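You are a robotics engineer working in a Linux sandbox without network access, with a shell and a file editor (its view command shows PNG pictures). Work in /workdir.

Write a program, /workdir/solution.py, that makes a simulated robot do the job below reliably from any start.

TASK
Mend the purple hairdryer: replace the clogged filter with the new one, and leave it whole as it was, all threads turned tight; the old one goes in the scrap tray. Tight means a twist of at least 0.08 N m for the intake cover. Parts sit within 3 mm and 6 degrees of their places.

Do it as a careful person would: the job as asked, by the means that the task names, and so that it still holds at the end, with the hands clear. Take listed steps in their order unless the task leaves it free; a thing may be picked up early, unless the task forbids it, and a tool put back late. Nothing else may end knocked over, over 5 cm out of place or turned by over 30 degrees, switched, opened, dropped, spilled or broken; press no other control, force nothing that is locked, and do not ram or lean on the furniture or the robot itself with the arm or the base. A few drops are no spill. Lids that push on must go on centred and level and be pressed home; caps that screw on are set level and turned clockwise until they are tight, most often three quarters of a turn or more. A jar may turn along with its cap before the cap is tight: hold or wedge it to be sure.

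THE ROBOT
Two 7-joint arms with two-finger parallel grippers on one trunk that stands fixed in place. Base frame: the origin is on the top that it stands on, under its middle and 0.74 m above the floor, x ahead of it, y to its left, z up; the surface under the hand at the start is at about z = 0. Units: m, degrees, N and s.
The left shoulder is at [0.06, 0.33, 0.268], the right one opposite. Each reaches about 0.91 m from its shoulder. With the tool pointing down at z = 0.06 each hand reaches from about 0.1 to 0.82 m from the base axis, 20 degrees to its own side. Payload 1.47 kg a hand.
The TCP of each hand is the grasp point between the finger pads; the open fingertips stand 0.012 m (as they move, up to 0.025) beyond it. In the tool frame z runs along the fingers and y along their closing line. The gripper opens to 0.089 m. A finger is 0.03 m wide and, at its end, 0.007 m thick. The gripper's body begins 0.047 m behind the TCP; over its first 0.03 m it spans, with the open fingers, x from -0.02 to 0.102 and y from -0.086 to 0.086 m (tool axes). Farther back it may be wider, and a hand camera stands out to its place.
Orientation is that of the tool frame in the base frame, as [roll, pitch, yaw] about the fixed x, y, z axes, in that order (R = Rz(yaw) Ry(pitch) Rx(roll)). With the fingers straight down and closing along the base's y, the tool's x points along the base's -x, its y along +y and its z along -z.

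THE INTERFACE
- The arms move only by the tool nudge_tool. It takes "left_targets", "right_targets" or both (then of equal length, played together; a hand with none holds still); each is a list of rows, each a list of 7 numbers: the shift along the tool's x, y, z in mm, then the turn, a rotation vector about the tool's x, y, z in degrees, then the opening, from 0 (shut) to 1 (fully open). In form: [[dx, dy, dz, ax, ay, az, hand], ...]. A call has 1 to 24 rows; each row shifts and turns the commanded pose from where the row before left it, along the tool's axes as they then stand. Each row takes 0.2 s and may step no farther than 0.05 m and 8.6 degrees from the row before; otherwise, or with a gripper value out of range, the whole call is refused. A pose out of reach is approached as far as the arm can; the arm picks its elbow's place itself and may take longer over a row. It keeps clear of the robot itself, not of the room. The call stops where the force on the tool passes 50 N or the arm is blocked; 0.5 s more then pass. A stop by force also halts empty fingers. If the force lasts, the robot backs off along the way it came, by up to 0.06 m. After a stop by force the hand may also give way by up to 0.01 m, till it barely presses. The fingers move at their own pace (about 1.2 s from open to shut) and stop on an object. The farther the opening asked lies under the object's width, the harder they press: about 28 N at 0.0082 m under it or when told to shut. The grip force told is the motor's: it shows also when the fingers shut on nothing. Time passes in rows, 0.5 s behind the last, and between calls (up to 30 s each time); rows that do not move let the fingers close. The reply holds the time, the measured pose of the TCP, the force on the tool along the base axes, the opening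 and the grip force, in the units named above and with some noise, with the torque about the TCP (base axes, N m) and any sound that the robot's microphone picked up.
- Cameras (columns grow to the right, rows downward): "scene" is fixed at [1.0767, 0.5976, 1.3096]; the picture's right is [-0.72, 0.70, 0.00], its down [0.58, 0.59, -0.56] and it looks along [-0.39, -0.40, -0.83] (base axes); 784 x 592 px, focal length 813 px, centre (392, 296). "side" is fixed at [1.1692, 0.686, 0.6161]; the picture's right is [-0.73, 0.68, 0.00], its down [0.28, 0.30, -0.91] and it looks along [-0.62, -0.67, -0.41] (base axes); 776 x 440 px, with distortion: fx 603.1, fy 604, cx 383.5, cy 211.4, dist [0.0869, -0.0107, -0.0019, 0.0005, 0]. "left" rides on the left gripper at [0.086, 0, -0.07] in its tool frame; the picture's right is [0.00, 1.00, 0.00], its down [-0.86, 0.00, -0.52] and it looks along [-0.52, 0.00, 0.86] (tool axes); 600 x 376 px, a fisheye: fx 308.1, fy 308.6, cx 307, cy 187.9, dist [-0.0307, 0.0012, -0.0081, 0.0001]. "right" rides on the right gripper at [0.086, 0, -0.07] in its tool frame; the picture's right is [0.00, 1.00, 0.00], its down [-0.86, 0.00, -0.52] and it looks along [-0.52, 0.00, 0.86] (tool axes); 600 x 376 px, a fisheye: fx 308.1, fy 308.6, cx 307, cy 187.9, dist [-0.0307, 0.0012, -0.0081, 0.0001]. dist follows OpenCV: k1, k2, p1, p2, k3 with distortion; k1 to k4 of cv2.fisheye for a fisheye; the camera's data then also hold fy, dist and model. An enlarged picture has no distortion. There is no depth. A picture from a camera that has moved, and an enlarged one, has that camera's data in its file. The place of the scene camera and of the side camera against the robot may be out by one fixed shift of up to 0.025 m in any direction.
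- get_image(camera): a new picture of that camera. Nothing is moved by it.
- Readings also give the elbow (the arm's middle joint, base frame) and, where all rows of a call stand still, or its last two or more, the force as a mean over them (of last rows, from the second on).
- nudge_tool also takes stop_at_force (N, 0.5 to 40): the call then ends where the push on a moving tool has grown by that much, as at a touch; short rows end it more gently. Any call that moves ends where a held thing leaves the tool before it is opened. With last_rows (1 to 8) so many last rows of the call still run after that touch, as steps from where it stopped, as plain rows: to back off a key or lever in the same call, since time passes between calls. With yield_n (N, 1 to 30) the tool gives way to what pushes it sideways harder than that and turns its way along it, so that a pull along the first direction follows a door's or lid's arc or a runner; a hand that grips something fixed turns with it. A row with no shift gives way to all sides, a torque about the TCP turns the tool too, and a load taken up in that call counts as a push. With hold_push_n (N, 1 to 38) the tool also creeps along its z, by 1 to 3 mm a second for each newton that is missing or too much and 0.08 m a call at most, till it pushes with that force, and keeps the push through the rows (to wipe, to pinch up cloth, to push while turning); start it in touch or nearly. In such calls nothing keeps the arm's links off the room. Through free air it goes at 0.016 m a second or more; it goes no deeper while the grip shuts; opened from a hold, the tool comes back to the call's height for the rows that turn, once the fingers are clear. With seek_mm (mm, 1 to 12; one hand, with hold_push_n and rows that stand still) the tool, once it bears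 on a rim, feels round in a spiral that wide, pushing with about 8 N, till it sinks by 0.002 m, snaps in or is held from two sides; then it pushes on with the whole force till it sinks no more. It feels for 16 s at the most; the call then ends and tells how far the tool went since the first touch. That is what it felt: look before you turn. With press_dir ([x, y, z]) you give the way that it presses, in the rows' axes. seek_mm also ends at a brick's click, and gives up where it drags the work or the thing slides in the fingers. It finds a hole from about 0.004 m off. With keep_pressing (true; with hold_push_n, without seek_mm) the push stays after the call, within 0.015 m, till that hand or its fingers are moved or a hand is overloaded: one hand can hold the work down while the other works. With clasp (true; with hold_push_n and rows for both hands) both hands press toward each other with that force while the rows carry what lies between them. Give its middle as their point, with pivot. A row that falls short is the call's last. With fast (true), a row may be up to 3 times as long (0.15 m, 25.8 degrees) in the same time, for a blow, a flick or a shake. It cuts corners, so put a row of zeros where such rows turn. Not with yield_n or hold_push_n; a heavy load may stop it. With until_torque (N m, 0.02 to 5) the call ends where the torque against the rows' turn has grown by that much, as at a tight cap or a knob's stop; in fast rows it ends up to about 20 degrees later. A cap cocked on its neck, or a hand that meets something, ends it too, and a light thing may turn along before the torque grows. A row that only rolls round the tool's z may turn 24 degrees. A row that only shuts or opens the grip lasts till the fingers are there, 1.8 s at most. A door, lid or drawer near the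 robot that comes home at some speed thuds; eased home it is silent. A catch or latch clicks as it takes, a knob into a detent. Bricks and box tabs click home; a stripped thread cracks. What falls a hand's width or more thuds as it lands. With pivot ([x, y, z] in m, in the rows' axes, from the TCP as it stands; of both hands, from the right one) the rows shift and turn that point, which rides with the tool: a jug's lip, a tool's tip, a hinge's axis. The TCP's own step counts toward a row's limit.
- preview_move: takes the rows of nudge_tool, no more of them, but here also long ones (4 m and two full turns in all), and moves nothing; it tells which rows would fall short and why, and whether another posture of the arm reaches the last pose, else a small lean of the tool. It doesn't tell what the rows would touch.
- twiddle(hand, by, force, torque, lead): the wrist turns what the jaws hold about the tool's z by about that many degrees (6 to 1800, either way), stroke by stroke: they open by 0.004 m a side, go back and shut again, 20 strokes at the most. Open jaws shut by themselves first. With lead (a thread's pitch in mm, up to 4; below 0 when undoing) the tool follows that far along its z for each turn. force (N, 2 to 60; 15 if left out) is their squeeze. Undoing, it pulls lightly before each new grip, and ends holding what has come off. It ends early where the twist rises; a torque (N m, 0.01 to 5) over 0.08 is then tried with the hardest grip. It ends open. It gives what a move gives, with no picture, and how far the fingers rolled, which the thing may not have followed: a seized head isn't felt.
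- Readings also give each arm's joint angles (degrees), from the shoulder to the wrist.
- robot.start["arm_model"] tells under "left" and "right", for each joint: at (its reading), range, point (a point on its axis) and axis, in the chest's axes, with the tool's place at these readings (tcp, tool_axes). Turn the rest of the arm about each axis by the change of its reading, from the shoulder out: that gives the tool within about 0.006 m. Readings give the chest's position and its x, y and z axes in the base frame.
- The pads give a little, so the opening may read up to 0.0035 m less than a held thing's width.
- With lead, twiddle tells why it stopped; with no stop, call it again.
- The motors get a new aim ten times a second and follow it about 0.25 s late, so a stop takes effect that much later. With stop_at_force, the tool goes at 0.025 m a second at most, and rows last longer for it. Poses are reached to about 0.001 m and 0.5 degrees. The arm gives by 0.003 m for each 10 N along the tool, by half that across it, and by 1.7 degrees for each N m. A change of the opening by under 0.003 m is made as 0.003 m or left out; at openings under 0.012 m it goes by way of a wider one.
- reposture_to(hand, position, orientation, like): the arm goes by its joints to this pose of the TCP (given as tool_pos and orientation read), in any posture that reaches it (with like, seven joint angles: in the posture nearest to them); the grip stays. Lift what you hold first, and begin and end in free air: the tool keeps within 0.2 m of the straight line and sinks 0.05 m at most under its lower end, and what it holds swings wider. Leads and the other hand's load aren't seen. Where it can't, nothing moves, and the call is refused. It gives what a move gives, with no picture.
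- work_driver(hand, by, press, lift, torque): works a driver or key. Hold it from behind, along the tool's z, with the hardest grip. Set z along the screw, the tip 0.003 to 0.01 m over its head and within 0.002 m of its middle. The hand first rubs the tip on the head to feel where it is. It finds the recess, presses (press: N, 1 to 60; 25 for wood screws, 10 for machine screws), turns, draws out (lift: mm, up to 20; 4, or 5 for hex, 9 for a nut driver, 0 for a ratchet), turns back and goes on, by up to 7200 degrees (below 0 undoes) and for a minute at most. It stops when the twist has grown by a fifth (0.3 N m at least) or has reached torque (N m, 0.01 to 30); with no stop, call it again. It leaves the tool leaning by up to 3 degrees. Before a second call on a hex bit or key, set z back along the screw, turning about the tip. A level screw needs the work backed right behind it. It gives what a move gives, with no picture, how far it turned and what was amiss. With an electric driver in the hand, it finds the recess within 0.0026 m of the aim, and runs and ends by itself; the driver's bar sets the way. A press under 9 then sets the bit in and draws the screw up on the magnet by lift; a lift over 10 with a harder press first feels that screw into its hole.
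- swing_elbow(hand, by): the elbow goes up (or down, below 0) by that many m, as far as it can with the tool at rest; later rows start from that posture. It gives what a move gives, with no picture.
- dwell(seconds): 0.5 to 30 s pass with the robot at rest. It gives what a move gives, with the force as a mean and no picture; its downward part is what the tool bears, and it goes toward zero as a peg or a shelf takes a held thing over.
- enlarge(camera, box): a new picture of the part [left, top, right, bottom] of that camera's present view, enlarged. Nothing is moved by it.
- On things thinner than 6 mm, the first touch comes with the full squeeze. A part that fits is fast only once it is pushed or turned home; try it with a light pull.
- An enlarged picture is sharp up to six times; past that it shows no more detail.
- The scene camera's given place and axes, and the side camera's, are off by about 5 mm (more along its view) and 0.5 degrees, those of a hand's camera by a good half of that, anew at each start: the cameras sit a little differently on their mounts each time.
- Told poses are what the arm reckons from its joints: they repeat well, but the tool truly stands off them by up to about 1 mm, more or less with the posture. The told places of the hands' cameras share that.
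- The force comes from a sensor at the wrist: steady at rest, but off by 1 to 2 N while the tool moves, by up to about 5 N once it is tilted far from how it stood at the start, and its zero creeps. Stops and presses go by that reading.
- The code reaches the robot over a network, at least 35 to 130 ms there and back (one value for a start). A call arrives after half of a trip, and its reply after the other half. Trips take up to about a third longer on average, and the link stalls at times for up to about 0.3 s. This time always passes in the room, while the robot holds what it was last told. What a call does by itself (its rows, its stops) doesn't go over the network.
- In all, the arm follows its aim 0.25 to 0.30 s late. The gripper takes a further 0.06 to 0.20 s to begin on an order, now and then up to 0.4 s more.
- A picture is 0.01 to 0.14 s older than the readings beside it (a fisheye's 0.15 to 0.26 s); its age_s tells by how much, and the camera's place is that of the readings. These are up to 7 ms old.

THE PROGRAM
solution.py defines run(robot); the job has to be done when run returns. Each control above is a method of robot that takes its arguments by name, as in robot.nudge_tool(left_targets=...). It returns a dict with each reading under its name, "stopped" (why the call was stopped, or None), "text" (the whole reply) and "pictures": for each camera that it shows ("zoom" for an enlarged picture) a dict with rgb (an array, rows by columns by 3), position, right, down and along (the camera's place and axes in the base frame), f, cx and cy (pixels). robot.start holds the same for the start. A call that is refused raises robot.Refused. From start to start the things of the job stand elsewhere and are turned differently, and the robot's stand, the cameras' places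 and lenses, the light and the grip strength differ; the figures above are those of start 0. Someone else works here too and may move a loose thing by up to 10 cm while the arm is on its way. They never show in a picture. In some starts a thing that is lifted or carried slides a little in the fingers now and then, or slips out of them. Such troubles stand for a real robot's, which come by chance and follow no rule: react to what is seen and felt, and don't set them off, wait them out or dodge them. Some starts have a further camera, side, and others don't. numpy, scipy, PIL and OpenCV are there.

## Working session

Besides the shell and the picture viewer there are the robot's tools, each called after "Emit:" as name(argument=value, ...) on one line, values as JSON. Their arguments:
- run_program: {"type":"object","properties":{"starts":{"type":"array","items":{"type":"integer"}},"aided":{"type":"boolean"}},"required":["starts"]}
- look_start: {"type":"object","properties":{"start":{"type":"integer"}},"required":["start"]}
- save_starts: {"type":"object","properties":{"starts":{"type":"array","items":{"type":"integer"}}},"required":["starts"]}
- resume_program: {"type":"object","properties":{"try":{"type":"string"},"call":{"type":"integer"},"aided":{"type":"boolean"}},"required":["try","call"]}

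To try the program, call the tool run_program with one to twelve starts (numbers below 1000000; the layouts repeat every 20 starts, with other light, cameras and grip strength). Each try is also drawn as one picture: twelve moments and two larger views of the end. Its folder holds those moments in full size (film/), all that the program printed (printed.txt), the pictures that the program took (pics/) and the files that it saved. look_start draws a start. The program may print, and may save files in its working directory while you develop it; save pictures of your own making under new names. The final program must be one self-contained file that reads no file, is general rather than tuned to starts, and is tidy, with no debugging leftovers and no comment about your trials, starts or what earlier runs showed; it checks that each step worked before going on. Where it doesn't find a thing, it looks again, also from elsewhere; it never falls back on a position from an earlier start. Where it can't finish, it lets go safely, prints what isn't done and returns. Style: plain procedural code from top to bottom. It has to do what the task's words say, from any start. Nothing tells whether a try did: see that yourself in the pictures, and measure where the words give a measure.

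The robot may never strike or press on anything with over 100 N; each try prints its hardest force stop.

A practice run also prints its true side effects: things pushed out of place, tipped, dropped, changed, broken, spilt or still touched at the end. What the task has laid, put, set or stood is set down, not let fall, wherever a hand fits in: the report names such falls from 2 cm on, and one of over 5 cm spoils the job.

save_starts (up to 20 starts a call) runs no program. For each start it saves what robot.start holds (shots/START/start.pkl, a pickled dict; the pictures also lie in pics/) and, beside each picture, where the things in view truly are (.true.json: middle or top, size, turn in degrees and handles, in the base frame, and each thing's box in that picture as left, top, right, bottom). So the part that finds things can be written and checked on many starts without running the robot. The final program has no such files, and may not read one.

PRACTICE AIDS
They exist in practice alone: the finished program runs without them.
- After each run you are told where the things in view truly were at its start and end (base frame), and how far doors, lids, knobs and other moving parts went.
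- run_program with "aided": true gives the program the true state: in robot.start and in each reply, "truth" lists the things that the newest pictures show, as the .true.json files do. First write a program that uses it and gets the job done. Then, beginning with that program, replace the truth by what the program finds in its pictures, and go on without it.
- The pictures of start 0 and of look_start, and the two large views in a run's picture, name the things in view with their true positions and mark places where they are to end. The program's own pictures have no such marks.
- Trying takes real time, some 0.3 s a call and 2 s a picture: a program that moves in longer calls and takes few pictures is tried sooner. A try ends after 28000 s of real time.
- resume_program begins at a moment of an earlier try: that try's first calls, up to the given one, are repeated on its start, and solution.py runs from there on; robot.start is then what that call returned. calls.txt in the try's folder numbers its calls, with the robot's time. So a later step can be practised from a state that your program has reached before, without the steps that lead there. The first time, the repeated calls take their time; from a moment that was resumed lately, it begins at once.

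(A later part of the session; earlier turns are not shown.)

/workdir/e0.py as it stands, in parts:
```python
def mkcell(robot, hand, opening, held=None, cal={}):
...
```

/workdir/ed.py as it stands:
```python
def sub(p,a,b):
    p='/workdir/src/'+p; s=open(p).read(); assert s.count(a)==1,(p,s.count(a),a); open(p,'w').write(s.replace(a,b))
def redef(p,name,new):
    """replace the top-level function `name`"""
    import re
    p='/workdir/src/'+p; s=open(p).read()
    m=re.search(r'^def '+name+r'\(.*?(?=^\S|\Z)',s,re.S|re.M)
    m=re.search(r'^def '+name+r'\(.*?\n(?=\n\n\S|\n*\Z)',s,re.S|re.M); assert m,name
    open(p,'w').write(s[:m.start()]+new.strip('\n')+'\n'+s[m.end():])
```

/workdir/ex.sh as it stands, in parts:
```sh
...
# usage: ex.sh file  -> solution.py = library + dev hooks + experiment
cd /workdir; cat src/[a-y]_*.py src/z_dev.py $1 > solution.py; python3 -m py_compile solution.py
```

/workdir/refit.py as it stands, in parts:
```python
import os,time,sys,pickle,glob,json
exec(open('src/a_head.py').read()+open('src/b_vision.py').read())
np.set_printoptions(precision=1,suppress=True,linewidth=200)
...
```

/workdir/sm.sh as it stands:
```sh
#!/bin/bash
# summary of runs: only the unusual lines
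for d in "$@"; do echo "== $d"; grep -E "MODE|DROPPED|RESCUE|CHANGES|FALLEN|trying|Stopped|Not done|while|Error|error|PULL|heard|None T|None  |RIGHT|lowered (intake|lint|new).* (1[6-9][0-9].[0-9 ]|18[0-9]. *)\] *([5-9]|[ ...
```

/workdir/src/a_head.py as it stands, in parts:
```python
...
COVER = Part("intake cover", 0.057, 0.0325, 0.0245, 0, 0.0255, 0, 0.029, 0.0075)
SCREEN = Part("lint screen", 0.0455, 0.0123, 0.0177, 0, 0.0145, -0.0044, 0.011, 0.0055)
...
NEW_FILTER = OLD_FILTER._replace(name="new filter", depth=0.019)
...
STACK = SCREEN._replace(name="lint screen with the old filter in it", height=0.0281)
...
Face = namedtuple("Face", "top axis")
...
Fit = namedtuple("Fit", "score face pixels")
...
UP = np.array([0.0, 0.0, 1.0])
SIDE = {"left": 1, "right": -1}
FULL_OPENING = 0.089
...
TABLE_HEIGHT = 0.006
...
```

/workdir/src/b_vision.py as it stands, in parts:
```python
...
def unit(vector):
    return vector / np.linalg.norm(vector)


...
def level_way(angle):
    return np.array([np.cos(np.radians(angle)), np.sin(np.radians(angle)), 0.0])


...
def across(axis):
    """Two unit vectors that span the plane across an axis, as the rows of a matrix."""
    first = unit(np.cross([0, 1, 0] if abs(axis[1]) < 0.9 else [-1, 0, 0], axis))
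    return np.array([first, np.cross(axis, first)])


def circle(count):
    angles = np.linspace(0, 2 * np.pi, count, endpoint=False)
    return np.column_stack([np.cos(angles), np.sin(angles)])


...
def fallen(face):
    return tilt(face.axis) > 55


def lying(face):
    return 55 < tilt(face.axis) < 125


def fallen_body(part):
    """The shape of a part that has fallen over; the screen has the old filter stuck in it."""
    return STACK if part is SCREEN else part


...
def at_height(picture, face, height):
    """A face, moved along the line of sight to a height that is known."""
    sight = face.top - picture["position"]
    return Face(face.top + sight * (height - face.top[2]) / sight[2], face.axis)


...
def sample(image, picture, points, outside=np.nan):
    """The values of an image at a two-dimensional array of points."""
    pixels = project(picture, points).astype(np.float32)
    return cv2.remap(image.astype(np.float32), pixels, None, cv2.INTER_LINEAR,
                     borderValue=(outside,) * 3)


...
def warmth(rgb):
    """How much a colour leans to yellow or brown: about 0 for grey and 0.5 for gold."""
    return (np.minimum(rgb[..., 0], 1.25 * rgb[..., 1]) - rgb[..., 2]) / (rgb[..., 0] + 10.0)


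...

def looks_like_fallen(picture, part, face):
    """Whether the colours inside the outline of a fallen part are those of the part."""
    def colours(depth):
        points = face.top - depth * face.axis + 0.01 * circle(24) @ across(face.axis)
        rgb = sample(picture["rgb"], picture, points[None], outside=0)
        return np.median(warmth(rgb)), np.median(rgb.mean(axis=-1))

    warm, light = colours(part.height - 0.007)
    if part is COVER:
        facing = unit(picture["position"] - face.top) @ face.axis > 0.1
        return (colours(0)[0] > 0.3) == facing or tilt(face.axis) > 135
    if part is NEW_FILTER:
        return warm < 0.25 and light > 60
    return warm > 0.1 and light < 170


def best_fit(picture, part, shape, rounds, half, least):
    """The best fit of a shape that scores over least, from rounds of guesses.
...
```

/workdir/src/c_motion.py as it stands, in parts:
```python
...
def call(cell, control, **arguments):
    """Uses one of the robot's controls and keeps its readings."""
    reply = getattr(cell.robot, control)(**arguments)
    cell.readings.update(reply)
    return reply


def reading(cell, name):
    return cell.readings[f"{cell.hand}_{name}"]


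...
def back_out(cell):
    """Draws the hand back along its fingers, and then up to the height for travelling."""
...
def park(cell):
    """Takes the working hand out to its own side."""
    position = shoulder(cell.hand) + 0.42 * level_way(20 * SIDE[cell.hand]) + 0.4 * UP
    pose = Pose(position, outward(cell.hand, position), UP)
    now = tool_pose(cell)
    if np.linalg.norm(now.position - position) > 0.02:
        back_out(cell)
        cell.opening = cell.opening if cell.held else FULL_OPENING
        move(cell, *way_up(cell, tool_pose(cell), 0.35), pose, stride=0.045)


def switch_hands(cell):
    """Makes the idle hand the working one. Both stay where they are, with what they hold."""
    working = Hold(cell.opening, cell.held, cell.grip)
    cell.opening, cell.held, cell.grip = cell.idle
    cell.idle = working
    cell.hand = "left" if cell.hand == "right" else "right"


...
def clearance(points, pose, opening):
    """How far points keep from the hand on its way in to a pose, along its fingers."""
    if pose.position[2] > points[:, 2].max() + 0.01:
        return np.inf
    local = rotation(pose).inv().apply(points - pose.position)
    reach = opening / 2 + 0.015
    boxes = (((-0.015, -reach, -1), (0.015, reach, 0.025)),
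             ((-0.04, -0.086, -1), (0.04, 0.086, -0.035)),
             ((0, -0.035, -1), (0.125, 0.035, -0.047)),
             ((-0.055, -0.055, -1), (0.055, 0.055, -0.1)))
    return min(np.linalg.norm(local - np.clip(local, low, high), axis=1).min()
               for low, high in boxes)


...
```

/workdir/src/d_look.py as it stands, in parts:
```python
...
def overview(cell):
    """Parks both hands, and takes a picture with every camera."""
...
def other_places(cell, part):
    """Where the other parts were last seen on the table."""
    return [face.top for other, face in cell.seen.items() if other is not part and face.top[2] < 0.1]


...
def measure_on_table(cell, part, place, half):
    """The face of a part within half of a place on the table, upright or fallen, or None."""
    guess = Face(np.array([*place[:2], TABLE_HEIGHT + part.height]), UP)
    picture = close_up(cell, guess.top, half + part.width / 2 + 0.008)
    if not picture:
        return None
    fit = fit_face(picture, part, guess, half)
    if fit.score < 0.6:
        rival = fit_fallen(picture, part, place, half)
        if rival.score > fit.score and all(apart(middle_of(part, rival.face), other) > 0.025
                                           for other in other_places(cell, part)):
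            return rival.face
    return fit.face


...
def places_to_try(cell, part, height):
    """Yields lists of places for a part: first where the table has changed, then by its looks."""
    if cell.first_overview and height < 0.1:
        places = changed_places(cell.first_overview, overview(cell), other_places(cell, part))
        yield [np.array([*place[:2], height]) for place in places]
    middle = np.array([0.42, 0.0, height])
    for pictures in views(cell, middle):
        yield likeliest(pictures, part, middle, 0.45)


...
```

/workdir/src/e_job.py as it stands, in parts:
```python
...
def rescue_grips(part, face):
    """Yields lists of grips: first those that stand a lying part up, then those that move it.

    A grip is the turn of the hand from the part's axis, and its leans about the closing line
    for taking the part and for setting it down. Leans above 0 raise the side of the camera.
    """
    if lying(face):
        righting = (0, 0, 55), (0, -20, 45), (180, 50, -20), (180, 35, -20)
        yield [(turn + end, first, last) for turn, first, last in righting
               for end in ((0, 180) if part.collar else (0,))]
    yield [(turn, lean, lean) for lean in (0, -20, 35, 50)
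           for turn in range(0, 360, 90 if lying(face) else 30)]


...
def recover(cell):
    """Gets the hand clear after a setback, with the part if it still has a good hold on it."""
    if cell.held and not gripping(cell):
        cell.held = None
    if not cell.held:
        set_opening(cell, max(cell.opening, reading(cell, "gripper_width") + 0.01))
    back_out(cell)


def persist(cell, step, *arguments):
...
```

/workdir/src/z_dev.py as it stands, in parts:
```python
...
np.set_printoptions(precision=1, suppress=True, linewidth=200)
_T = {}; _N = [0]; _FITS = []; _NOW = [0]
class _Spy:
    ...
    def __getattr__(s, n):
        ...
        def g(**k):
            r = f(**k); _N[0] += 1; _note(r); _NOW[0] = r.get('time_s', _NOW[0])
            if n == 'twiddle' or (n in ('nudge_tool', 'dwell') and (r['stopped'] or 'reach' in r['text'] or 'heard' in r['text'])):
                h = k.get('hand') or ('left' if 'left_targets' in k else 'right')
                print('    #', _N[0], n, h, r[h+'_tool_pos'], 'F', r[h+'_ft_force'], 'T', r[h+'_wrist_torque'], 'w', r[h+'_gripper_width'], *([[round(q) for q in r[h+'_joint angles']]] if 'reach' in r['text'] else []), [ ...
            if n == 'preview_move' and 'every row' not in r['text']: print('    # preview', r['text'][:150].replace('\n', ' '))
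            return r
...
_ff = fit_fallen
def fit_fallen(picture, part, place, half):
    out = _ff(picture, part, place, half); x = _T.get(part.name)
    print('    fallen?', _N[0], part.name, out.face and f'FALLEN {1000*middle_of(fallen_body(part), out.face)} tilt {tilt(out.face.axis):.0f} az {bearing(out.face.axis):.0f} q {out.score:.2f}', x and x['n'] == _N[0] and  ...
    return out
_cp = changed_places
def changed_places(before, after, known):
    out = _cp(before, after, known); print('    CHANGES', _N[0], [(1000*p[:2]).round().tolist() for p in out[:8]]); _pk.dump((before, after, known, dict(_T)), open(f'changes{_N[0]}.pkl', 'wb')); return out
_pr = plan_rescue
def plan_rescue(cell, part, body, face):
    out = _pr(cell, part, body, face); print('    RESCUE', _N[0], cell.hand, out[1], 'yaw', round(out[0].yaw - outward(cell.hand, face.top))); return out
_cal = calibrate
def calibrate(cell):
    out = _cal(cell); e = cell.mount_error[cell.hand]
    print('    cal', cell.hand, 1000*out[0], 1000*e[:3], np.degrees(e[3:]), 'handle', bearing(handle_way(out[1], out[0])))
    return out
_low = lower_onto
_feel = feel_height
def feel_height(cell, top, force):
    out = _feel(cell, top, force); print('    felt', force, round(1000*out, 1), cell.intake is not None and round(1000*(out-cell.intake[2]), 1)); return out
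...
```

Emit:
run_program(starts=[110,111,112,113,114,115], aided=true)

```text
start 110: the program ran to its end; ended at 553 s after 415 calls; force stops 0; side effects: none; picture: runs/039_start110/film.png
truly, at the start (base frame, m): new filter middle [0.694, 0.079, 0.021], turned 180.0 degrees; intake cover middle [0.553, 0.064, 0.173], turned 180.0 degrees; scrap top [0.172, 0.136, 0.004], turned -176.0 degrees; purple hairdryer middle [0.492, 0.064, 0.093], turned 180.0 degrees; scrap tray middle [0.172, 0.136, 0.012], turned -176.0 degrees; dryer holder middle [0.509, 0.064, 0.07], turned 180.0 degrees
truly, at the end (base frame, m):

start 111: the program ran to its end; ended at 516 s after 354 calls; force stops 0; side effects: none; picture: runs/039_start111/film.png
truly, at the start (base frame, m): new filter middle [0.694, 0.079, 0.021], turned 180.0 degrees; intake cover middle [0.553, 0.064, 0.173], turned 180.0 degrees; scrap top [0.155, -0.004, 0.004], turned -164.0 degrees; purple hairdryer middle [0.492, 0.064, 0.093], turned 180.0 degrees; dryer holder middle [0.509, 0.064, 0.07], turned 180.0 degrees; scrap tray middle [0.155, -0.004, 0.012], turned -164.0 degrees; dryer service board middle [0.584, -0.031, 0.004], turned 180.0 degrees
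truly, at the end (base frame, m): new filter middle [0.694, 0.079, 0.021], turned 180.0 degrees; lint screen middle [0.491, 0.0, 0.02], turned -47.0 degrees; intake cover middle [0.557, 0.228, 0.016], turned -73.0 degrees; clogged filter middle [0.554, 0.063, 0.169], turned -179.0 degrees; scrap top [0.155, -0.004, 0.004], turned -164.0 degrees

start 112: the program ran to its end; ended at 618 s after 384 calls; force stops 0; side effects: none; picture: runs/039_start112/film.png
truly, at the start (base frame, m): new filter middle [0.694, 0.079, 0.021], turned 180.0 degrees; intake cover middle [0.553, 0.064, 0.173], turned 180.0 degrees; scrap top [0.158, 0.167, 0.004], turned 161.0 degrees; purple hairdryer middle [0.491, 0.064, 0.093], turned 180.0 degrees; dryer holder middle [0.509, 0.064, 0.07], turned -180.0 degrees; scrap tray middle [0.158, 0.167, 0.012], turned 161.0 degrees
truly, at the end (base frame, m): new filter middle [0.553, 0.064, 0.169], turned 173.0 degrees; lint screen middle [0.553, 0.064, 0.178], turned 70.0 degrees; intake cover middle [0.553, 0.064, 0.173], turned 155.0 degrees; clogged filter middle [0.157, 0.167, 0.017], turned 150.0 degrees; scrap top [0.158, 0.167, 0.004], turned 161.0 degrees

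start 113: the program ran to its end; ended at 797 s after 651 calls; force stops 0; side effects: none; picture: runs/039_start113/film.png
truly, at the start (base frame, m): new filter middle [0.476, -0.223, 0.021], turned 135.0 degrees; intake cover middle [0.366, -0.133, 0.173], turned 135.0 degrees; scrap top [0.087, 0.168, 0.004], turned 144.0 degrees; purple hairdryer middle [0.322, -0.09, 0.093], turned 135.0 degrees; dryer holder middle [0.335, -0.102, 0.07], turned 135.0 degrees; dryer service board middle [0.321, -0.223, 0.004], turned 135.0 degrees; dryer leaflet middle [0.29, -0.572, 0.133], turned 135.0 degrees
truly, at the end (base frame, m): 
truly, parts that move: pink mailer left front ear turns from 90 (shut) to 0 (open) degrees: -0 at the start, -0 to -0 on the way, -0 at the end; pink mailer front wall turns from 90 (shut) to 0 (open) degrees: 0 at the start, 0 to 0 on the way, 0 at the end; pink mailer right front ear turns from 90 (shut) to 0 (open) degrees: -0 at the start, -0 to -0 on the way, -0 at the end

start 114: the program ran to its end; ended at 706 s after 456 calls; force stops 0; side effects: none; picture: runs/039_start114/film.png
truly, at the start (base frame, m): new filter middle [0.547, -0.223, 0.021], turned 135.0 degrees; intake cover middle [0.436, -0.133, 0.173], turned 135.0 degrees; scrap top [0.126, 0.108, 0.004], turned 123.0 degrees; purple hairdryer middle [0.393, -0.09, 0.093], turned 135.0 degrees; dryer service board middle [0.391, -0.223, 0.004], turned 135.0 degrees; dryer holder middle [0.405, -0.102, 0.07], turned 135.0 degrees
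truly, at the end (base frame, m): new filter middle [0.437, -0.133, 0.169], turned -32.0 degrees; lint screen middle [0.437, -0.132, 0.178], turned 148.0 degrees; intake cover middle [0.436, -0.133, 0.173], turned 51.0 degrees; clogged filter middle [0.125, 0.108, 0.017], turned 3.0 degrees; scrap top [0.126, 0.108, 0.004], turned 123.0 degrees; dryer leaflet middle [0.361, -0.578, 0.133], turned 134.0 degrees

start 115: the program ran to its end; ended at 672 s after 428 calls; force stops 0; side effects: dr worn on the floor; picture: runs/039_start115/film.png
truly, at the start (base frame, m): new filter middle [0.547, -0.223, 0.021], turned 135.0 degrees; intake cover middle [0.436, -0.133, 0.173], turned 135.0 degrees; scrap top [0.135, 0.105, 0.004], turned 165.0 degrees; purple hairdryer middle [0.393, -0.09, 0.093], turned 135.0 degrees; dryer service board middle [0.391, -0.223, 0.004], turned 135.0 degrees; dryer holder middle [0.405, -0.102, 0.07], turned 135.0 degrees
truly, at the end (base frame, m): new filter middle [0.547, -0.223, 0.021], turned 135.0 degrees; lint screen middle [0.46, -0.033, 0.011], turned -171.0 degrees; intake cover middle [0.348, -0.246, 0.024], turned -168.0 degrees; scrap top [0.133, 0.106, 0.004], turned 165.0 degrees; dryer leaflet middle [0.36, -0.574, 0.133], turned 135.0 degrees
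```

```bash
cd /workdir && H=26 W=170 ./sm.sh runs/039_start*; for d in runs/039_start*; do grep -c "^Done" $d/printed.txt; done
```

```text
== runs/039_start110
  1     MODE ['clogged filter', 'new filter']
  1     CHANGES 60 [[852.0, 4.0], [52.0, -216.0], [584.0, 480.0], [0.0, -192.0], [564.0, 52.0], [688.0, 24.0], [732.0, 16.0], [628.0, 36.0]]
  4     70 97s new filter None T [694, 79, 21] tilt 0 0.8s
  1     fallen? 88 new filter FALLEN [590.3  39.   25.5] tilt 91 az -0 q 0.40 ([0.694, 0.079, 0.021], 0)
  1     # 187 nudge_tool left  ['heard: thud']
  1     DROPPED 191 clogged filter ([0.773, 0.091, 0.021], 180, True)
  1   trying again: the fingers do not hold the clogged filter
  2     198 308s clogged filter None T [773, 91, 21] tilt 180 0.9s
  1     CHANGES 206 [[768.0, 104.0], [420.0, -36.0], [568.0, -36.0], [52.0, -216.0], [588.0, -128.0], [4.0, -196.0], [552.0, 60.0], [572.0, -224.0]]
  1     289 388s new filter None  0.9s
  1     292 393s new filter None  0.7s
  1   trying again: the left hand fell short of its aim
  2     297 398s new filter None  0.8s
  1   trying again: the left hand fell short of its aim
  1     305 408s new filter None  0.7s
  1     308 413s new filter None  0.8s
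  1   trying again: the left hand fell short of its aim
  1     313 418s new filter None  0.8s
  1     316 423s new filter None  0.7s
  1   trying again: the left hand fell short of its aim
  2     321 428s new filter None  0.8s
  1   trying again: the left hand fell short of its aim
  2     329 439s new filter None  0.8s
  1   trying again: the left hand fell short of its aim
  2     337 449s new filter None  0.8s
  1   trying again: the left hand fell short of its aim
== runs/039_start111
  1     MODE ['lint screen', 'clogged filter']
  1     CHANGES 60 [[64.0, -220.0], [-16.0, 356.0], [852.0, -24.0], [16.0, -360.0], [-4.0, 408.0], [708.0, -176.0], [572.0, 368.0], [72.0, 372.0]]
  1     77 100s new filter None T [694, 79, 21] tilt 0 1.0s
  1     81 108s new filter None T [694, 79, 21] tilt 0 0.9s
  1     # 157 nudge_tool left  ['heard: thud']
  1     DROPPED 161 lint screen ([0.491, 0.0, 0.02], 164, True)
  1   trying again: the fingers do not hold the lint screen
  2     168 250s lint screen None T [491, 0, 20] tilt 164 0.3s
  1     CHANGES 177 [[492.0, 4.0], [608.0, 216.0], [432.0, -28.0], [4.0, 356.0], [552.0, 276.0], [572.0, 408.0], [576.0, -196.0], [596.0, 364.0]]
  1     180 266s lint screen None T [491, 0, 20] tilt 164 0.4s
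  1     183 271s lint screen None T [491, 0, 20] tilt 164 0.3s
  1     186 275s lint screen None T [491, 0, 20] tilt 164 0.4s
  1     189 281s lint screen None T [491, 0, 20] tilt 164 0.3s
  2     192 286s lint screen None T [491, 0, 20] tilt 164 0.4s
  2     209 301s lint screen None T [491, 0, 20] tilt 164 0.3s
  1     215 310s lint screen None T [491, 0, 20] tilt 164 0.4s
  5     218 315s lint screen None T [491, 0, 20] tilt 164 0.3s
  2     238 339s lint screen None T [491, 0, 20] tilt 164 0.4s
 13     244 349s lint screen None T [491, 0, 20] tilt 164 0.3s
  1     316 456s lint screen None T [491, 0, 20] tilt 164 0.4s
  9     320 464s lint screen None T [491, 0, 20] tilt 164 0.3s
  1 Stopped, because the lint screen is nowhere to be seen.
  1 Not done: lift off the lint screen; lay the clogged filter in the scrap tray; put in the new filter; put back the lint screen; screw the intake cover on tight
== runs/039_start112
  1     MODE ['lint screen', 'clogged filter']
  1     CHANGES 60 [[88.0, -260.0], [848.0, -8.0], [-60.0, 440.0], [-60.0, -436.0], [824.0, 124.0], [-36.0, -348.0], [-16.0, -12.0], [52.0, 372.0]]
  2     71 100s new filter None T [694, 79, 21] tilt 0 0.8s
  2     79 119s new filter None T [694, 79, 21] tilt 0 0.9s
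  2     88 140s new filter None T [694, 79, 21] tilt 0 1.0s
  1     DROPPED 160 lint screen ([0.418, -0.029, 0.014], 0, True)
  1   trying again: the fingers do not hold the lint screen
  2     167 276s lint screen None T [418, -29, 14] tilt 0 0.3s
  1     CHANGES 175 [[424.0, -24.0], [444.0, -124.0], [500.0, -80.0], [-48.0, -412.0], [88.0, -256.0], [592.0, -220.0], [268.0, -80.0], [576.0, 400.0]]
  1     # 200 nudge_tool right  ['heard: thud']
  1     DROPPED 204 clogged filter ([0.503, 0.168, 0.013], 0, True)
  1   trying again: the fingers do not hold the clogged filter
  1     211 339s clogged filter None T [503, 168, 13] tilt 0 0.9s
  1     214 343s clogged filter None T [503, 168, 13] tilt 0 1.0s
  1     CHANGES 219 [[512.0, 164.0], [444.0, -124.0], [480.0, -44.0], [56.0, -220.0], [0.0, -200.0], [456.0, 8.0], [-60.0, -416.0], [-60.0, 436.0]]
== runs/039_start113
  1     MODE ['clogged filter', 'new filter']
  1     CHANGES 59 [[8.0, 392.0], [48.0, 296.0], [824.0, 116.0], [848.0, -12.0], [-8.0, 12.0], [-60.0, 416.0], [-60.0, 360.0], [840.0, 40.0]]
  1     71 92s new filter None T [476, -223, 21] tilt 0 1.0s
  1     75 100s new filter None T [476, -223, 21] tilt 0 0.9s
  2     79 112s new filter None T [476, -223, 21] tilt 0 1.0s
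  1     # 207 nudge_tool right  ['heard: thud']
  1     DROPPED 211 clogged filter ([0.249, -0.125, 0.028], 90, True)
  1   trying again: the fingers do not hold the clogged filter
  1     255 328s clogged filter None T [249, -125, 28] tilt 90 0.8s
  1     258 332s clogged filter None T [249, -125, 28] tilt 90 0.9s
  1     CHANGES 263 [[264.0, -140.0], [404.0, -320.0], [204.0, -60.0], [384.0, -244.0], [160.0, 12.0], [200.0, -12.0], [324.0, -308.0], [12.0, -360.0]]
  1     266 341s clogged filter None T [249, -125, 28] tilt 90 0.8s
  1     fallen? 266 clogged filter FALLEN [ 248.8 -126.1   25.5] tilt 89 az -137 q 0.71 ([0.249, -0.125, 0.028], 90)
  1     RESCUE 359 left (0, -20, 45) yaw -68
  1   trying again: the clogged filter had fallen over
  1     # 467 nudge_tool right  ['heard: thud']
  1     DROPPED 471 new filter ([0.476, -0.223, 0.021], 0, False)
  1   trying again: the fingers do not hold the new filter
  1     478 544s new filter None  0.6s
  1     481 549s new filter None  0.7s
  1     CHANGES 486 [[404.0, -248.0], [480.0, -232.0], [124.0, 140.0], [400.0, -324.0], [200.0, -60.0], [32.0, 344.0], [-36.0, 468.0], [12.0, -364.0]]
  1     lowered new filter [ 367.  -133.9  181.8] 6.2
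  1     lowered lint screen [ 366.5 -133.   183.9] 7.8
  1     lowered lint screen [ 367.7 -133.   183.9] 5.9
  1     lowered lint screen [ 365.3 -133.   183.9] 5.2
== runs/039_start114
  1     MODE ['clogged filter', 'new filter']
  1     CHANGES 59 [[-60.0, -372.0], [828.0, 116.0], [-60.0, -436.0], [-24.0, -168.0], [856.0, -16.0], [104.0, -172.0], [-16.0, 16.0], [16.0, -304.0]]
  1     64 90s new filter None T [547, -223, 21] tilt 0 0.8s
  1     68 98s new filter None T [547, -223, 21] tilt 0 0.9s
  1     72 110s new filter None T [547, -223, 21] tilt 0 1.0s
  1     76 118s new filter None T [547, -223, 21] tilt 0 0.9s
  1     # 186 nudge_tool right  ['heard: thud']
  1     DROPPED 190 clogged filter ([0.693, -0.167, 0.013], 180, True)
  1   trying again: the fingers do not hold the clogged filter
  1     197 321s clogged filter None T [693, -167, 13] tilt 180 0.9s
  1     203 328s clogged filter None T [693, -167, 13] tilt 180 0.8s
  1   trying again: the clogged filter is no longer where it was
  1     208 334s clogged filter None T [693, -167, 13] tilt 180 1.0s
  1     211 338s clogged filter None T [693, -167, 13] tilt 180 0.9s
  1     CHANGES 217 [[688.0, -168.0], [372.0, -212.0], [108.0, -152.0], [328.0, -256.0], [212.0, -144.0], [-24.0, -256.0], [500.0, -284.0], [420.0, -244.0]]
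  1     # 282 nudge_tool right  ['heard: thud']
  1     DROPPED 286 new filter ([0.342, -0.174, 0.021], 180, True)
  1   trying again: the fingers do not hold the new filter
  2     293 450s new filter None T [342, -174, 21] tilt 180 0.7s
  1     CHANGES 301 [[544.0, -232.0], [340.0, -176.0], [124.0, 152.0], [108.0, -152.0], [80.0, 116.0], [164.0, 88.0], [328.0, -276.0], [212.0, -148.0]]
  1     304 463s new filter None T [342, -174, 21] tilt 180 0.5s
  1     307 468s new filter None T [342, -174, 21] tilt 180 0.7s
  1     lowered new filter [ 436.6 -133.7  182.1] 5.3
  1     lowered lint screen [ 435.  -134.8  184.2] 8.0
  1     lowered intake cover [ 435.  -134.8  188.6] 5.1
== runs/039_start115
  1     MODE ['lint screen', 'clogged filter']
  1     CHANGES 59 [[20.0, -348.0], [-28.0, 12.0], [852.0, -4.0], [-60.0, 384.0], [4.0, 352.0], [100.0, -192.0], [-36.0, 480.0], [-60.0, 232.0]]
  2     77 98s new filter None T [547, -223, 21] tilt 0 0.9s
  1     # 153 nudge_tool right  ['heard: thud']
  1     DROPPED 157 lint screen ([0.46, -0.033, 0.011], 14, True)
  1   trying again: the fingers do not hold the lint screen
  2     164 262s lint screen None T [460, -33, 11] tilt 14 0.3s
  1     CHANGES 172 [[464.0, -44.0], [140.0, -172.0], [300.0, -244.0], [184.0, -324.0], [60.0, -116.0], [388.0, -220.0], [376.0, -284.0], [348.0, -296.0]]
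  1     # 191 nudge_tool right  ['heard: thud']
  1     DROPPED 195 clogged filter ([0.206, 0.127, 0.02], 90, True)
  1   trying again: the fingers do not hold the clogged filter
  2     202 313s clogged filter None T [206, 127, 20] tilt 90 0.9s
  1     CHANGES 210 [[204.0, 128.0], [28.0, -168.0], [172.0, -256.0], [304.0, -232.0], [384.0, -220.0], [492.0, -68.0], [424.0, -480.0], [156.0, 432.0]]
  1     213 327s clogged filter None T [206, 127, 20] tilt 90 0.9s
  1     fallen? 213 clogged filter FALLEN [208.1 127.9  25.5] tilt 89 az 179 q 0.80 ([0.206, 0.127, 0.02], 90)
  1     RESCUE 218 right (180, 0, 55) yaw -75
  1   trying again: the clogged filter had fallen over
  1   trying again: the right hand was stopped: stopped in row 22 (right hand): the arm was blocked; the commanded pose is now the measured one
  1   trying again: the right hand was stopped: stopped in row 12 (right hand): the arm was blocked (forearm on something outside); the commanded pose is now the measured one
  1     # 239 nudge_tool right  ['heard: thud', 'stops so far: 2', 'stopped in row 10 (right hand): the held thing left the tool; the commanded pose is now the measured one']
  1   trying again: the right hand was stopped: stopped in row 10 (right hand): the held thing left the tool; the commanded pose is now the measured one
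  1     # 242 nudge_tool right  ['heard: thud', 'stops so far: 2']
  1     243 381s clogged filter None T [482, 885, -720] tilt 90 0.7s
  1     246 386s clogged filter None T [-77, 2814, -720] tilt 90 0.7s
  1     CHANGES 251 [[44.0, -168.0], [168.0, -252.0], [388.0, -224.0], [304.0, -236.0], [112.0, -376.0], [500.0, -64.0], [160.0, 432.0], [188.0, -364.0]]
  2     256 400s clogged filter None  0.8s
4
2
7
7
7
3
```

```bash
cd /workdir && sed -n '/RESCUE/,$p' runs/039_start115/printed.txt | head -14 | cut -c1-330; echo; sed -n '/RESCUE/,$p' runs/039_start113/printed.txt | head -12 | cut -c1-250; echo;  sed -n '/^ *289 /,$p' runs/039_start110/printed.txt | head -8 | cut -c1-300; sed -n '/^ *266 /,/RESCUE/p' runs/039_start113/printed.txt | cut -c1-170 | head -30; awk '$1>=218 && $1<=240' runs/039_start115/calls.txt | cut -c1-100
```

```text
    RESCUE 218 right (180, 0, 55) yaw -75
    # 221 nudge_tool right [0.2074, 0.1284, 0.0213] F [-0.8, 0.5, 1.2] T [-0.11, -0.08, 0.01] w 0.0589 ['TOUCH']
  trying again: the clogged filter had fallen over
    # 230 nudge_tool right [0.4236, -0.3863, 0.2244] F [-0.3, 1.0, 0.5] T [-0.15, 0.01, -0.08] w 0.0389 ['the right forearm leant on something, up to 20 N', 'stops so far: 1', 'stopped in row 22 (right hand): the arm was blocked; the commanded pose is now the measured one']
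  trying again: the right hand was stopped: stopped in row 22 (right hand): the arm was blocked; the commanded pose is now the measured one
    # 236 nudge_tool right [0.4652, -0.3945, 0.2097] F [-0.5, 0.6, 0.3] T [-0.09, -0.06, -0.05] w 0.0389 ['the right forearm leant on something, up to 73 N', 'stops so far: 2', 'stopped in row 12 (right hand): the arm was blocked (forearm on something outside); the commanded pose is now the measured one']
  trying again: the right hand was stopped: stopped in row 12 (right hand): the arm was blocked (forearm on something outside); the commanded pose is now the measured one
    # 239 nudge_tool right [0.4604, -0.3107, 0.2696] F [-0.2, 0.5, 0.4] T [-0.07, -0.04, -0.01] w 0.0337 ['heard: thud', 'stops so far: 2', 'stopped in row 10 (right hand): the held thing left the tool; the commanded pose is now the measured one']
  trying again: the right hand was stopped: stopped in row 10 (right hand): the held thing left the tool; the commanded pose is now the measured one
    # 242 nudge_tool right [0.4619, -0.3103, 0.2706] F [-0.1, 0.5, 0.4] T [-0.07, -0.02, 0.0] w 0.0436 ['heard: thud', 'stops so far: 2']
    243 381s clogged filter None T [482, 885, -720] tilt 90 0.7s
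    fallen? 243 clogged filter None ([0.482, 0.885, -0.72], 90)
    246 386s clogged filter None T [-77, 2814, -720] tilt 90 0.7s
    fallen? 246 clogged filter None ([-0.077, 2.814, -0.72], 90)

    RESCUE 359 left (0, -20, 45) yaw -68
    # 362 nudge_tool left [0.2472, -0.1281, 0.0336] F [0.4, 0.3, 1.5] T [0.01, 0.1, 0.04] w 0.0589 ['TOUCH']
  trying again: the clogged filter had fallen over
    # preview left hand would fall short: row 7 (row 7: the arm would meet the robot's body; short by 0.02 m and 0.0 degrees; another posture of the arm reaches the
    # preview left hand would fall short: row 6, 7 (row 6: the arm would meet the robot's body; short by 0.046 m and 0.0 degrees; another posture of the arm reaches
    # preview left hand would fall short: row 5, 6, 7, 8, 9, 10 (row 5: the arm would meet the other arm; short by 0.043 m and 29.0 degrees; another posture of the 
    # preview left hand would fall short: row 4, 5, 6, 7, 8, 9, 10 (row 4: the arm would meet the other arm; short by 0.006 m and 5.0 degrees; no clear posture reac
    # preview left hand would fall short: row 4, 5, 6, 7, 8, 9, 10 (row 4: the arm would meet the other arm; short by 0.012 m and 11.0 degrees; no clear posture rea
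    # preview left hand would fall short: row 4, 5, 6, 7, 8, 9, 10 (row 4: the arm would meet the other arm; short by 0.011 m and 12.0 degrees; no clear posture rea
    # preview left hand would fall short: row 4, 5, 6, 7, 8, 9, 10 (row 4: the arm would meet the other arm; short by 0.011 m and 13.0 degrees; no clear posture rea
    # preview left hand would fall short: row 5, 6, 7, 8, 9, 10 (row 5: the arm would meet the other arm; short by 0.055 m and 70.0 degrees; no clear posture reache
    settled 2 [ 0.3  0.2 -0. ]

    289 388s new filter None  0.9s
    fallen? 289 new filter None False
    292 393s new filter None  0.7s
    fallen? 292 new filter None False
    # 293 nudge_tool left [0.6012, 0.0409, 0.3411] F [0.1, 0.1, -0.3] T [0.0, 0.02, -0.02] w 0.0888 [176, -56, -90, 50, -62, 111, -22] []
  trying again: the left hand fell short of its aim
    297 398s new filter None  0.8s
    fallen? 297 new filter None False
    266 341s clogged filter None T [249, -125, 28] tilt 90 0.8s
    fallen? 266 clogged filter FALLEN [ 248.8 -126.1   25.5] tilt 89 az -137 q 0.71 ([0.249, -0.125, 0.028], 90)
    # preview right hand would fall short: row 2 (row 2: the arm would meet the other arm; short by 0.053 m and 6.0 degrees; no clear posture reaches the last pose 
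    # preview right hand would fall short: row 2 (row 2: the arm would meet the other arm; short by 0.06 m and 12.0 degrees; no clear posture reaches the last pose 
    # preview right hand would fall short: row 2 (row 2: the arm would meet the other arm; short by 0.015 m and 0.0 degrees; no clear posture reaches the last pose 
    # preview right hand would fall short: row 3 (row 3: the arm would meet the other arm; short by 0.033 m and 10.0 degrees; no clear posture reaches the last pose
    # preview right hand would fall short: row 3 (row 3: the arm would meet the other arm; short by 0.069 m and 32.0 degrees; no clear posture reaches the last pose
    # preview right hand would fall short: row 4 (row 4: the arm would meet the other arm; short by 0.025 m and 15.0 degrees; no clear posture reaches the last pose
    # preview right hand would fall short: row 4 (row 4: the arm would meet the other arm; short by 0.052 m and 37.0 degrees; no clear posture reaches the last pose
    # preview right hand would fall short: row 2 (row 2: the arm would meet the other arm; short by 0.033 m and 4.0 degrees; no clear posture reaches the last pose 
    # preview right hand would fall short: row 2 (row 2: the arm would meet the other arm; short by 0.045 m and 9.0 degrees; no clear posture reaches the last pose 
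    # preview right hand would fall short: row 2 (row 2: the arm would meet the other arm; short by 0.004 m and 0.0 degrees; no clear posture reaches the last pose 
    # preview right hand would fall short: row 3 (row 3: the arm would meet the other arm; short by 0.016 m and 6.0 degrees; no clear posture reaches the last pose 
    # preview right hand would fall short: row 3 (row 3: the arm would meet the other arm; short by 0.054 m and 25.0 degrees; no clear posture reaches the last pose
    # preview right hand would fall short: row 4 (row 4: the arm would meet the other arm; short by 0.01 m and 6.0 degrees; no clear posture reaches the last pose f
    # preview right hand would fall short: row 4 (row 4: the arm would meet the other arm; short by 0.039 m and 28.0 degrees; no clear posture reaches the last pose
    # preview right hand would fall short: row 3 (row 3: the arm would meet the other arm; short by 0.044 m and 6.0 degrees; no clear posture reaches the last pose 
    # preview right hand would fall short: row 2 (row 2: the arm would meet the other arm; short by 0.034 m and 4.0 degrees; no clear posture reaches the last pose 
    # preview right hand would fall short: row 3 (row 3: the arm would meet the other arm; short by 0.07 m and 14.0 degrees; no clear posture reaches the last pose 
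    # preview right hand would fall short: row 2 (row 2: the arm would meet the other arm; short by 0.051 m and 2.0 degrees; no clear posture reaches the last pose 
    # preview right hand would fall short: row 4 (row 4: the arm would meet the other arm; short by 0.031 m and 8.0 degrees; no clear posture reaches the last pose 
    # preview right hand would fall short: row 2 (row 2: the arm would meet the other arm; short by 0.011 m and 0.0 degrees; no clear posture reaches the last pose 
    # preview right hand would fall short: row 4 (row 4: the arm would meet the other arm; short by 0.055 m and 18.0 degrees; no clear posture reaches the last pose
    # preview right hand would fall short: row 3 (row 3: the arm would meet the other arm; short by 0.026 m and 4.0 degrees; no clear posture reaches the last pose 
    # preview right hand would fall short: row 2 (row 2: the arm would meet the other arm; short by 0.027 m and 3.0 degrees; no clear posture reaches the last pose 
    # preview right hand would fall short: row 3 (row 3: the arm would meet the other arm; short by 0.057 m and 11.0 degrees; no clear posture reaches the last pose
    # preview right hand would fall short: row 2 (row 2: the arm would meet the other arm; short by 0.035 m and 1.0 degrees; no clear posture reaches the last pose 
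    # preview right hand would fall short: row 4 (row 4: the arm would meet the other arm; short by 0.015 m and 4.0 degrees; no clear posture reaches the last pose 
    # preview right hand would fall short: row 2 (row 2: the arm would meet the other arm; short by 0.004 m and 0.0 degrees; no clear posture reaches the last pose 
    # preview right hand would fall short: row 4 (row 4: the arm would meet the other arm; short by 0.043 m and 14.0 degrees; no clear posture reaches the last pose
218 331.4 s preview_move
219 337.1 s nudge_tool
220 342.5 s nudge_tool
221 344.1 s nudge_tool
222 345.4 s nudge_tool
223 347.4 s nudge_tool
224 350.7 s nudge_tool
225 353.9 s nudge_tool
226 354.2 s preview_move
227 358.9 s nudge_tool
228 359.0 s get_image
229 359.2 s preview_move
230 364.1 s nudge_tool
231 366.3 s nudge_tool
232 366.6 s preview_move
233 370.1 s nudge_tool
234 370.2 s get_image
235 370.3 s preview_move
236 373.3 s nudge_tool
237 375.5 s nudge_tool
238 375.8 s preview_move
239 378.4 s nudge_tool
240 379.4 s nudge_tool
```

View /workdir/runs/039_start115/film.png

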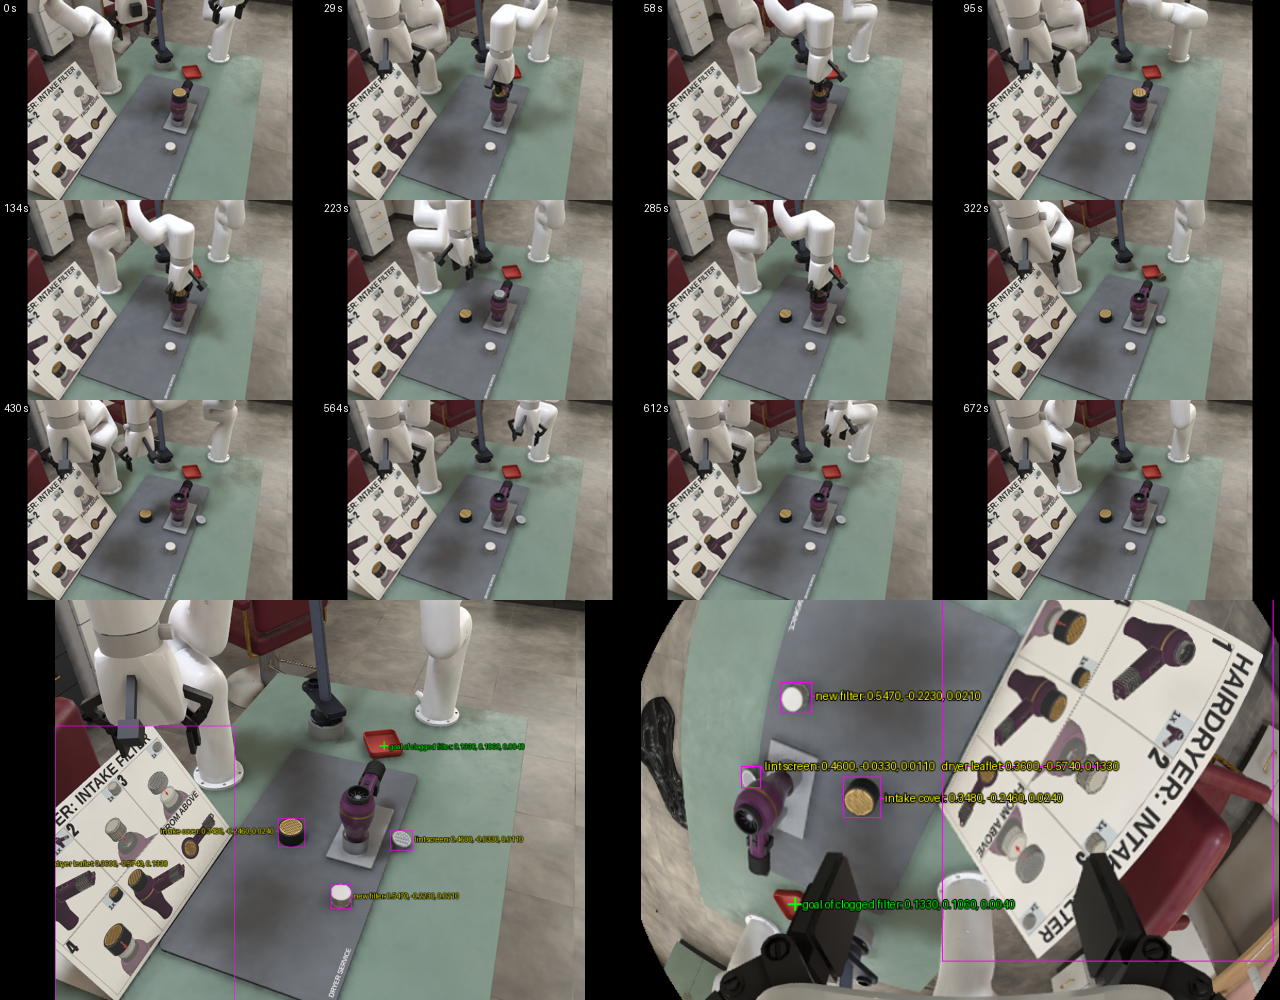

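```bash
cd /workdir && grep -E "^ *(19[0-9]|2[0-3][0-9]) " runs/039_start114/printed.txt | cut -c1-150; ls runs/039_start111/pics | grep zoom.png | sed -n '18,34p' | tr '\n' ' '; ls runs/039_start114/pics | grep zoom.png | sed -n '24,40p' | tr '\n' ' '; ls runs/039_start110/pics | grep zoom.png | sed -n '10,20p' | tr '\n' ' '; head -30 runs/039_start111/calls.txt | tail -3
```

```text
    197 321s clogged filter None T [693, -167, 13] tilt 180 0.9s
    200 326s clogged filter [ 439.3 -123.4  184.5] tilt 8.7 n 129 q 0.43 T [693, -167, 13] tilt 180 err [-253.7   43.6  158.5] 0.9s
    203 328s clogged filter None T [693, -167, 13] tilt 180 0.8s
    208 334s clogged filter None T [693, -167, 13] tilt 180 1.0s
    211 338s clogged filter None T [693, -167, 13] tilt 180 0.9s
    220 350s clogged filter [ 694.1 -168.4   28.4] tilt 0.4 n 276 q 0.87 T [693, -167, 13] tilt 180 err [ 1.1 -1.4  2.4] 0.3s
    227 364s clogged filter [ 693.8 -168.7   26.3] tilt 0.4 n 275 q 0.86 T [693, -167, 13] tilt 180 err [ 0.8 -1.7  0.3] 0.2s
    231 369s clogged filter [ 694.1 -168.7   26. ] tilt 0.1 n 273 q 0.84 T [693, -167, 13] tilt 180 err [ 1.1 -1.7 -0. ] 0.2s
147_zoom.png 150_zoom.png 159_zoom.png 162_zoom.png 166_zoom.png 170_zoom.png 192_zoom.png 195_zoom.png 205_zoom.png 208_zoom.png 212_zoom.png 215_zoom.png 218_zoom.png 222_zoom.png 236_zoom.png 239_zoom.png 242_zoom.png 162_zoom.png 167_zoom.png 178_zoom.png 181_zoom.png 196_zoom.png 199_zoom.png 203_zoom.png 207_zoom.png 225_zoom.png 228_zoom.png 232_zoom.png 237_zoom.png 240_zoom.png 250_zoom.png 257_zoom.png 262_zoom.png 273_zoom.png 064_zoom.png 067_zoom.png 083_zoom.png 087_zoom.png 100_zoom.png 105_zoom.png 116_zoom.png 119_zoom.png 124_zoom.png 141_zoom.png 144_zoom.png 28 45.7 s enlarge
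29 49.3 s nudge_tool
30 49.4 s get_image
```

```bash
cd /workdir && python3 - <<'E'
import cv2,numpy as np
fs=['111/pics/192','111/pics/195','110/pics/100','110/pics/105']
cv2.imwrite('m.png',np.hstack([cv2.resize(cv2.imread(f'runs/039_start{f}_zoom.png'),(400,400),interpolation=cv2.INTER_AREA) for f in fs]))
E
```

```text
(no output)
```

View /workdir/m.png

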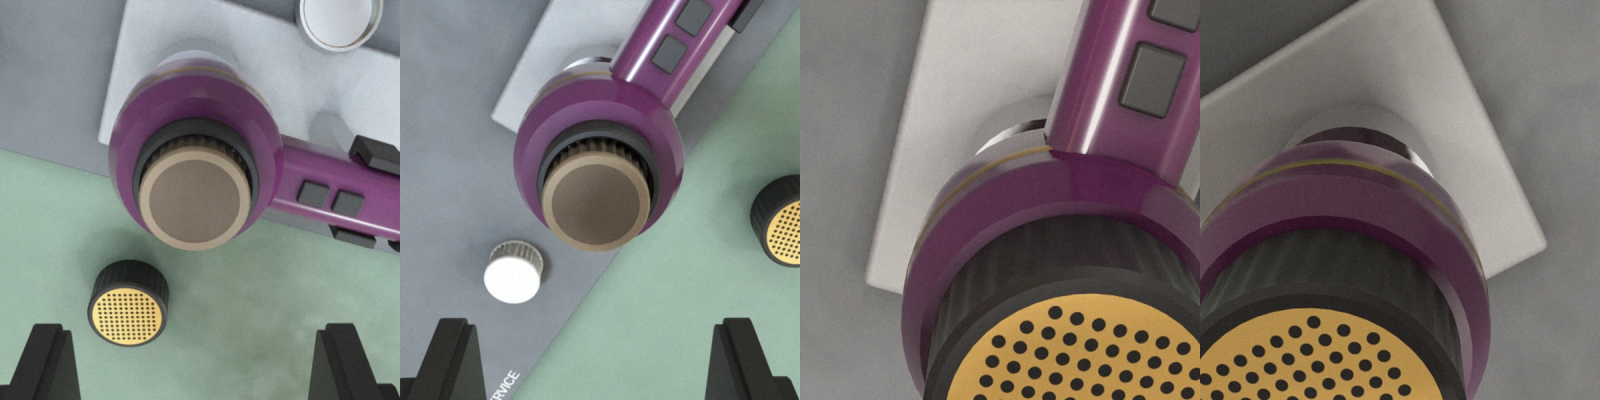

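```bash
cd /workdir && cat > p1.py <<'E'
from ed import *
redef('b_vision.py','looks_like_fallen','''
def looks_like_fallen(picture, part, face):
    """Whether the colours inside the outline of a fallen part are those of the part."""
    def colour(depth):
        points = face.top - depth * face.axis + 0.01 * circle(24) @ across(face.axis)
        return np.median(sample(picture["rgb"], picture, points[None], outside=0)[0], axis=0)

    foot = colour(part.height - 0.007)
    if part is COVER:
        facing = unit(picture["position"] - face.top) @ face.axis > 0.1
        return (warmth(colour(0)) > 0.3) == facing or not lying(face)
    if part in (NEW_FILTER, SCREEN):
        return foot.min() > max(60, 0.7 * foot.max())
    return warmth(foot) > 0.1 and foot.mean() < 170
''')
redef('b_vision.py','fit_fallen','''
def fit_fallen(picture, part, place, half):
    """Fits a part that lies on its side or stands on its head, within half of a place."""
    body = fallen_body(part)
    slopes = (0, 0.2) if body is STACK else (0,)
    axes = [unit(level_way(angle) + slope * UP) for angle in range(0, 360, 10) for slope in slopes]
    middle = np.array([*place[:2], TABLE_HEIGHT + body.width / 2])
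    on_side = [Face(middle + body.height / 2 * axis, axis) for axis in axes]
    on_head = [Face(np.array([*place[:2], TABLE_HEIGHT]), unit(0.25 * way - UP))
               for way in [np.zeros(3), *circle(8) @ across(UP)]]
    trials = [(body, on_side)] + [(shape, on_head) for shape in {part, body} if not part.collar]
    fit = max((best_fit(picture, shape, "outline", [guesses], half, 0.36)
               for shape, guesses in trials), key=lambda fit: fit.score)
    if not fit.face or not fallen(fit.face):
        return Fit(0, None, None)
    height = body.width / 2 + body.height / 2 * fit.face.axis[2] if lying(fit.face) else 0
    return fit._replace(face=at_height(picture, fit.face, TABLE_HEIGHT + height))
''')
sub('b_vision.py','''    """The shape of a part that has fallen over; the screen has the old filter stuck in it."""''',
'''    """The shape of a part on its side; the screen lies so only with the old filter in it."""''')
sub('d_look.py','''    if fit.score < 0.6:
''','''    if fit.score < 0.6 and part in cell.seen:
''')
sub('d_look.py','''    if cell.first_overview and height < 0.1:
        places = changed_places(cell.first_overview, overview(cell), other_places(cell, part))
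''','''    if part in cell.seen and height < 0.1:
        known = other_places(cell, part) + [cell.intake]
        places = changed_places(cell.first_overview, overview(cell), known)
''')
sub('c_motion.py','((-0.055, -0.055, -1), (0.055, 0.055, -0.1))','((-0.048, -0.048, -1), (0.048, 0.048, -0.1))')
sub('c_motion.py','(0.125, 0.035, -0.047)','(0.11, 0.035, -0.047)')
sub('e_job.py','''        righting = (0, 0, 55), (0, -20, 45), (180, 50, -20), (180, 35, -20)
        yield [(turn + end, first, last) for turn, first, last in righting
               for end in ((0, 180) if part.collar else (0,))]
    yield [(turn, lean, lean) for lean in (0, -20, 35, 50)
''','''        yield [(turn + end, first, last) for turn, first, last in ((0, -25, 33), (180, 33, -25))
               for end in ((0, 180) if part.collar else (0,))]
    yield [(turn, lean, lean) for lean in (0, -25, 33)
''')
sub('c_motion.py','''pose, stride=0.045)
''','''pose, stride=0.045)
        call(cell, "swing_elbow", hand=cell.hand, by=0.3)
''')
sub('e_job.py','''reading(cell, "gripper_width") + 0.01))
    back_out(cell)
''','''reading(cell, "gripper_width") + 0.01))
    back_out(cell)
    call(cell, "swing_elbow", hand=cell.hand, by=0.3)
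''')
sub('z_dev.py','''            r = f(**k); _N[0] += 1;''','''            old = _LAST.get(k.get('hand')); r = f(**k); _N[0] += 1
            for h in SIDE:
                if h+'_elbow' in r: _LAST[h] = ([round(q) for q in r[h+'_joint angles']], r[h+'_elbow'][2])
            if n == 'swing_elbow': print('    elbow', _N[0], k['hand'], old, '->', _LAST[k['hand']], r['stopped'])
            pass;''')
sub('z_dev.py','_T = {};','_LAST = {}; _T = {};')
E
python3 p1.py && cat > e1.py <<'E'
def run(robot):
    robot=_Spy(robot)
    cell=mkcell(robot,'left',FULL_OPENING)
    r=call(cell,'swing_elbow',hand='left',by=0.3); print(r['text'][:300])
    r=call(cell,'swing_elbow',hand='left',by=0.3)
    park(cell); switch_hands(cell); call(cell,'swing_elbow',hand='right',by=0.3)
E
cat e0.py e1.py > e9.py && ./ex.sh e9.py; grep -n "nudge" runs/039_start110/calls.txt | awk -F: '$1>300 && $1<330' | head -12
```

```text
301:301 405.9 s nudge_tool
302:302 406.8 s nudge_tool
304:304 408.3 s nudge_tool
307:307 413.4 s nudge_tool
309:309 415.9 s nudge_tool
310:310 416.8 s nudge_tool
312:312 418.3 s nudge_tool
315:315 423.4 s nudge_tool
317:317 425.9 s nudge_tool
318:318 426.7 s nudge_tool
320:320 428.5 s nudge_tool
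323:323 433.7 s nudge_tool
```

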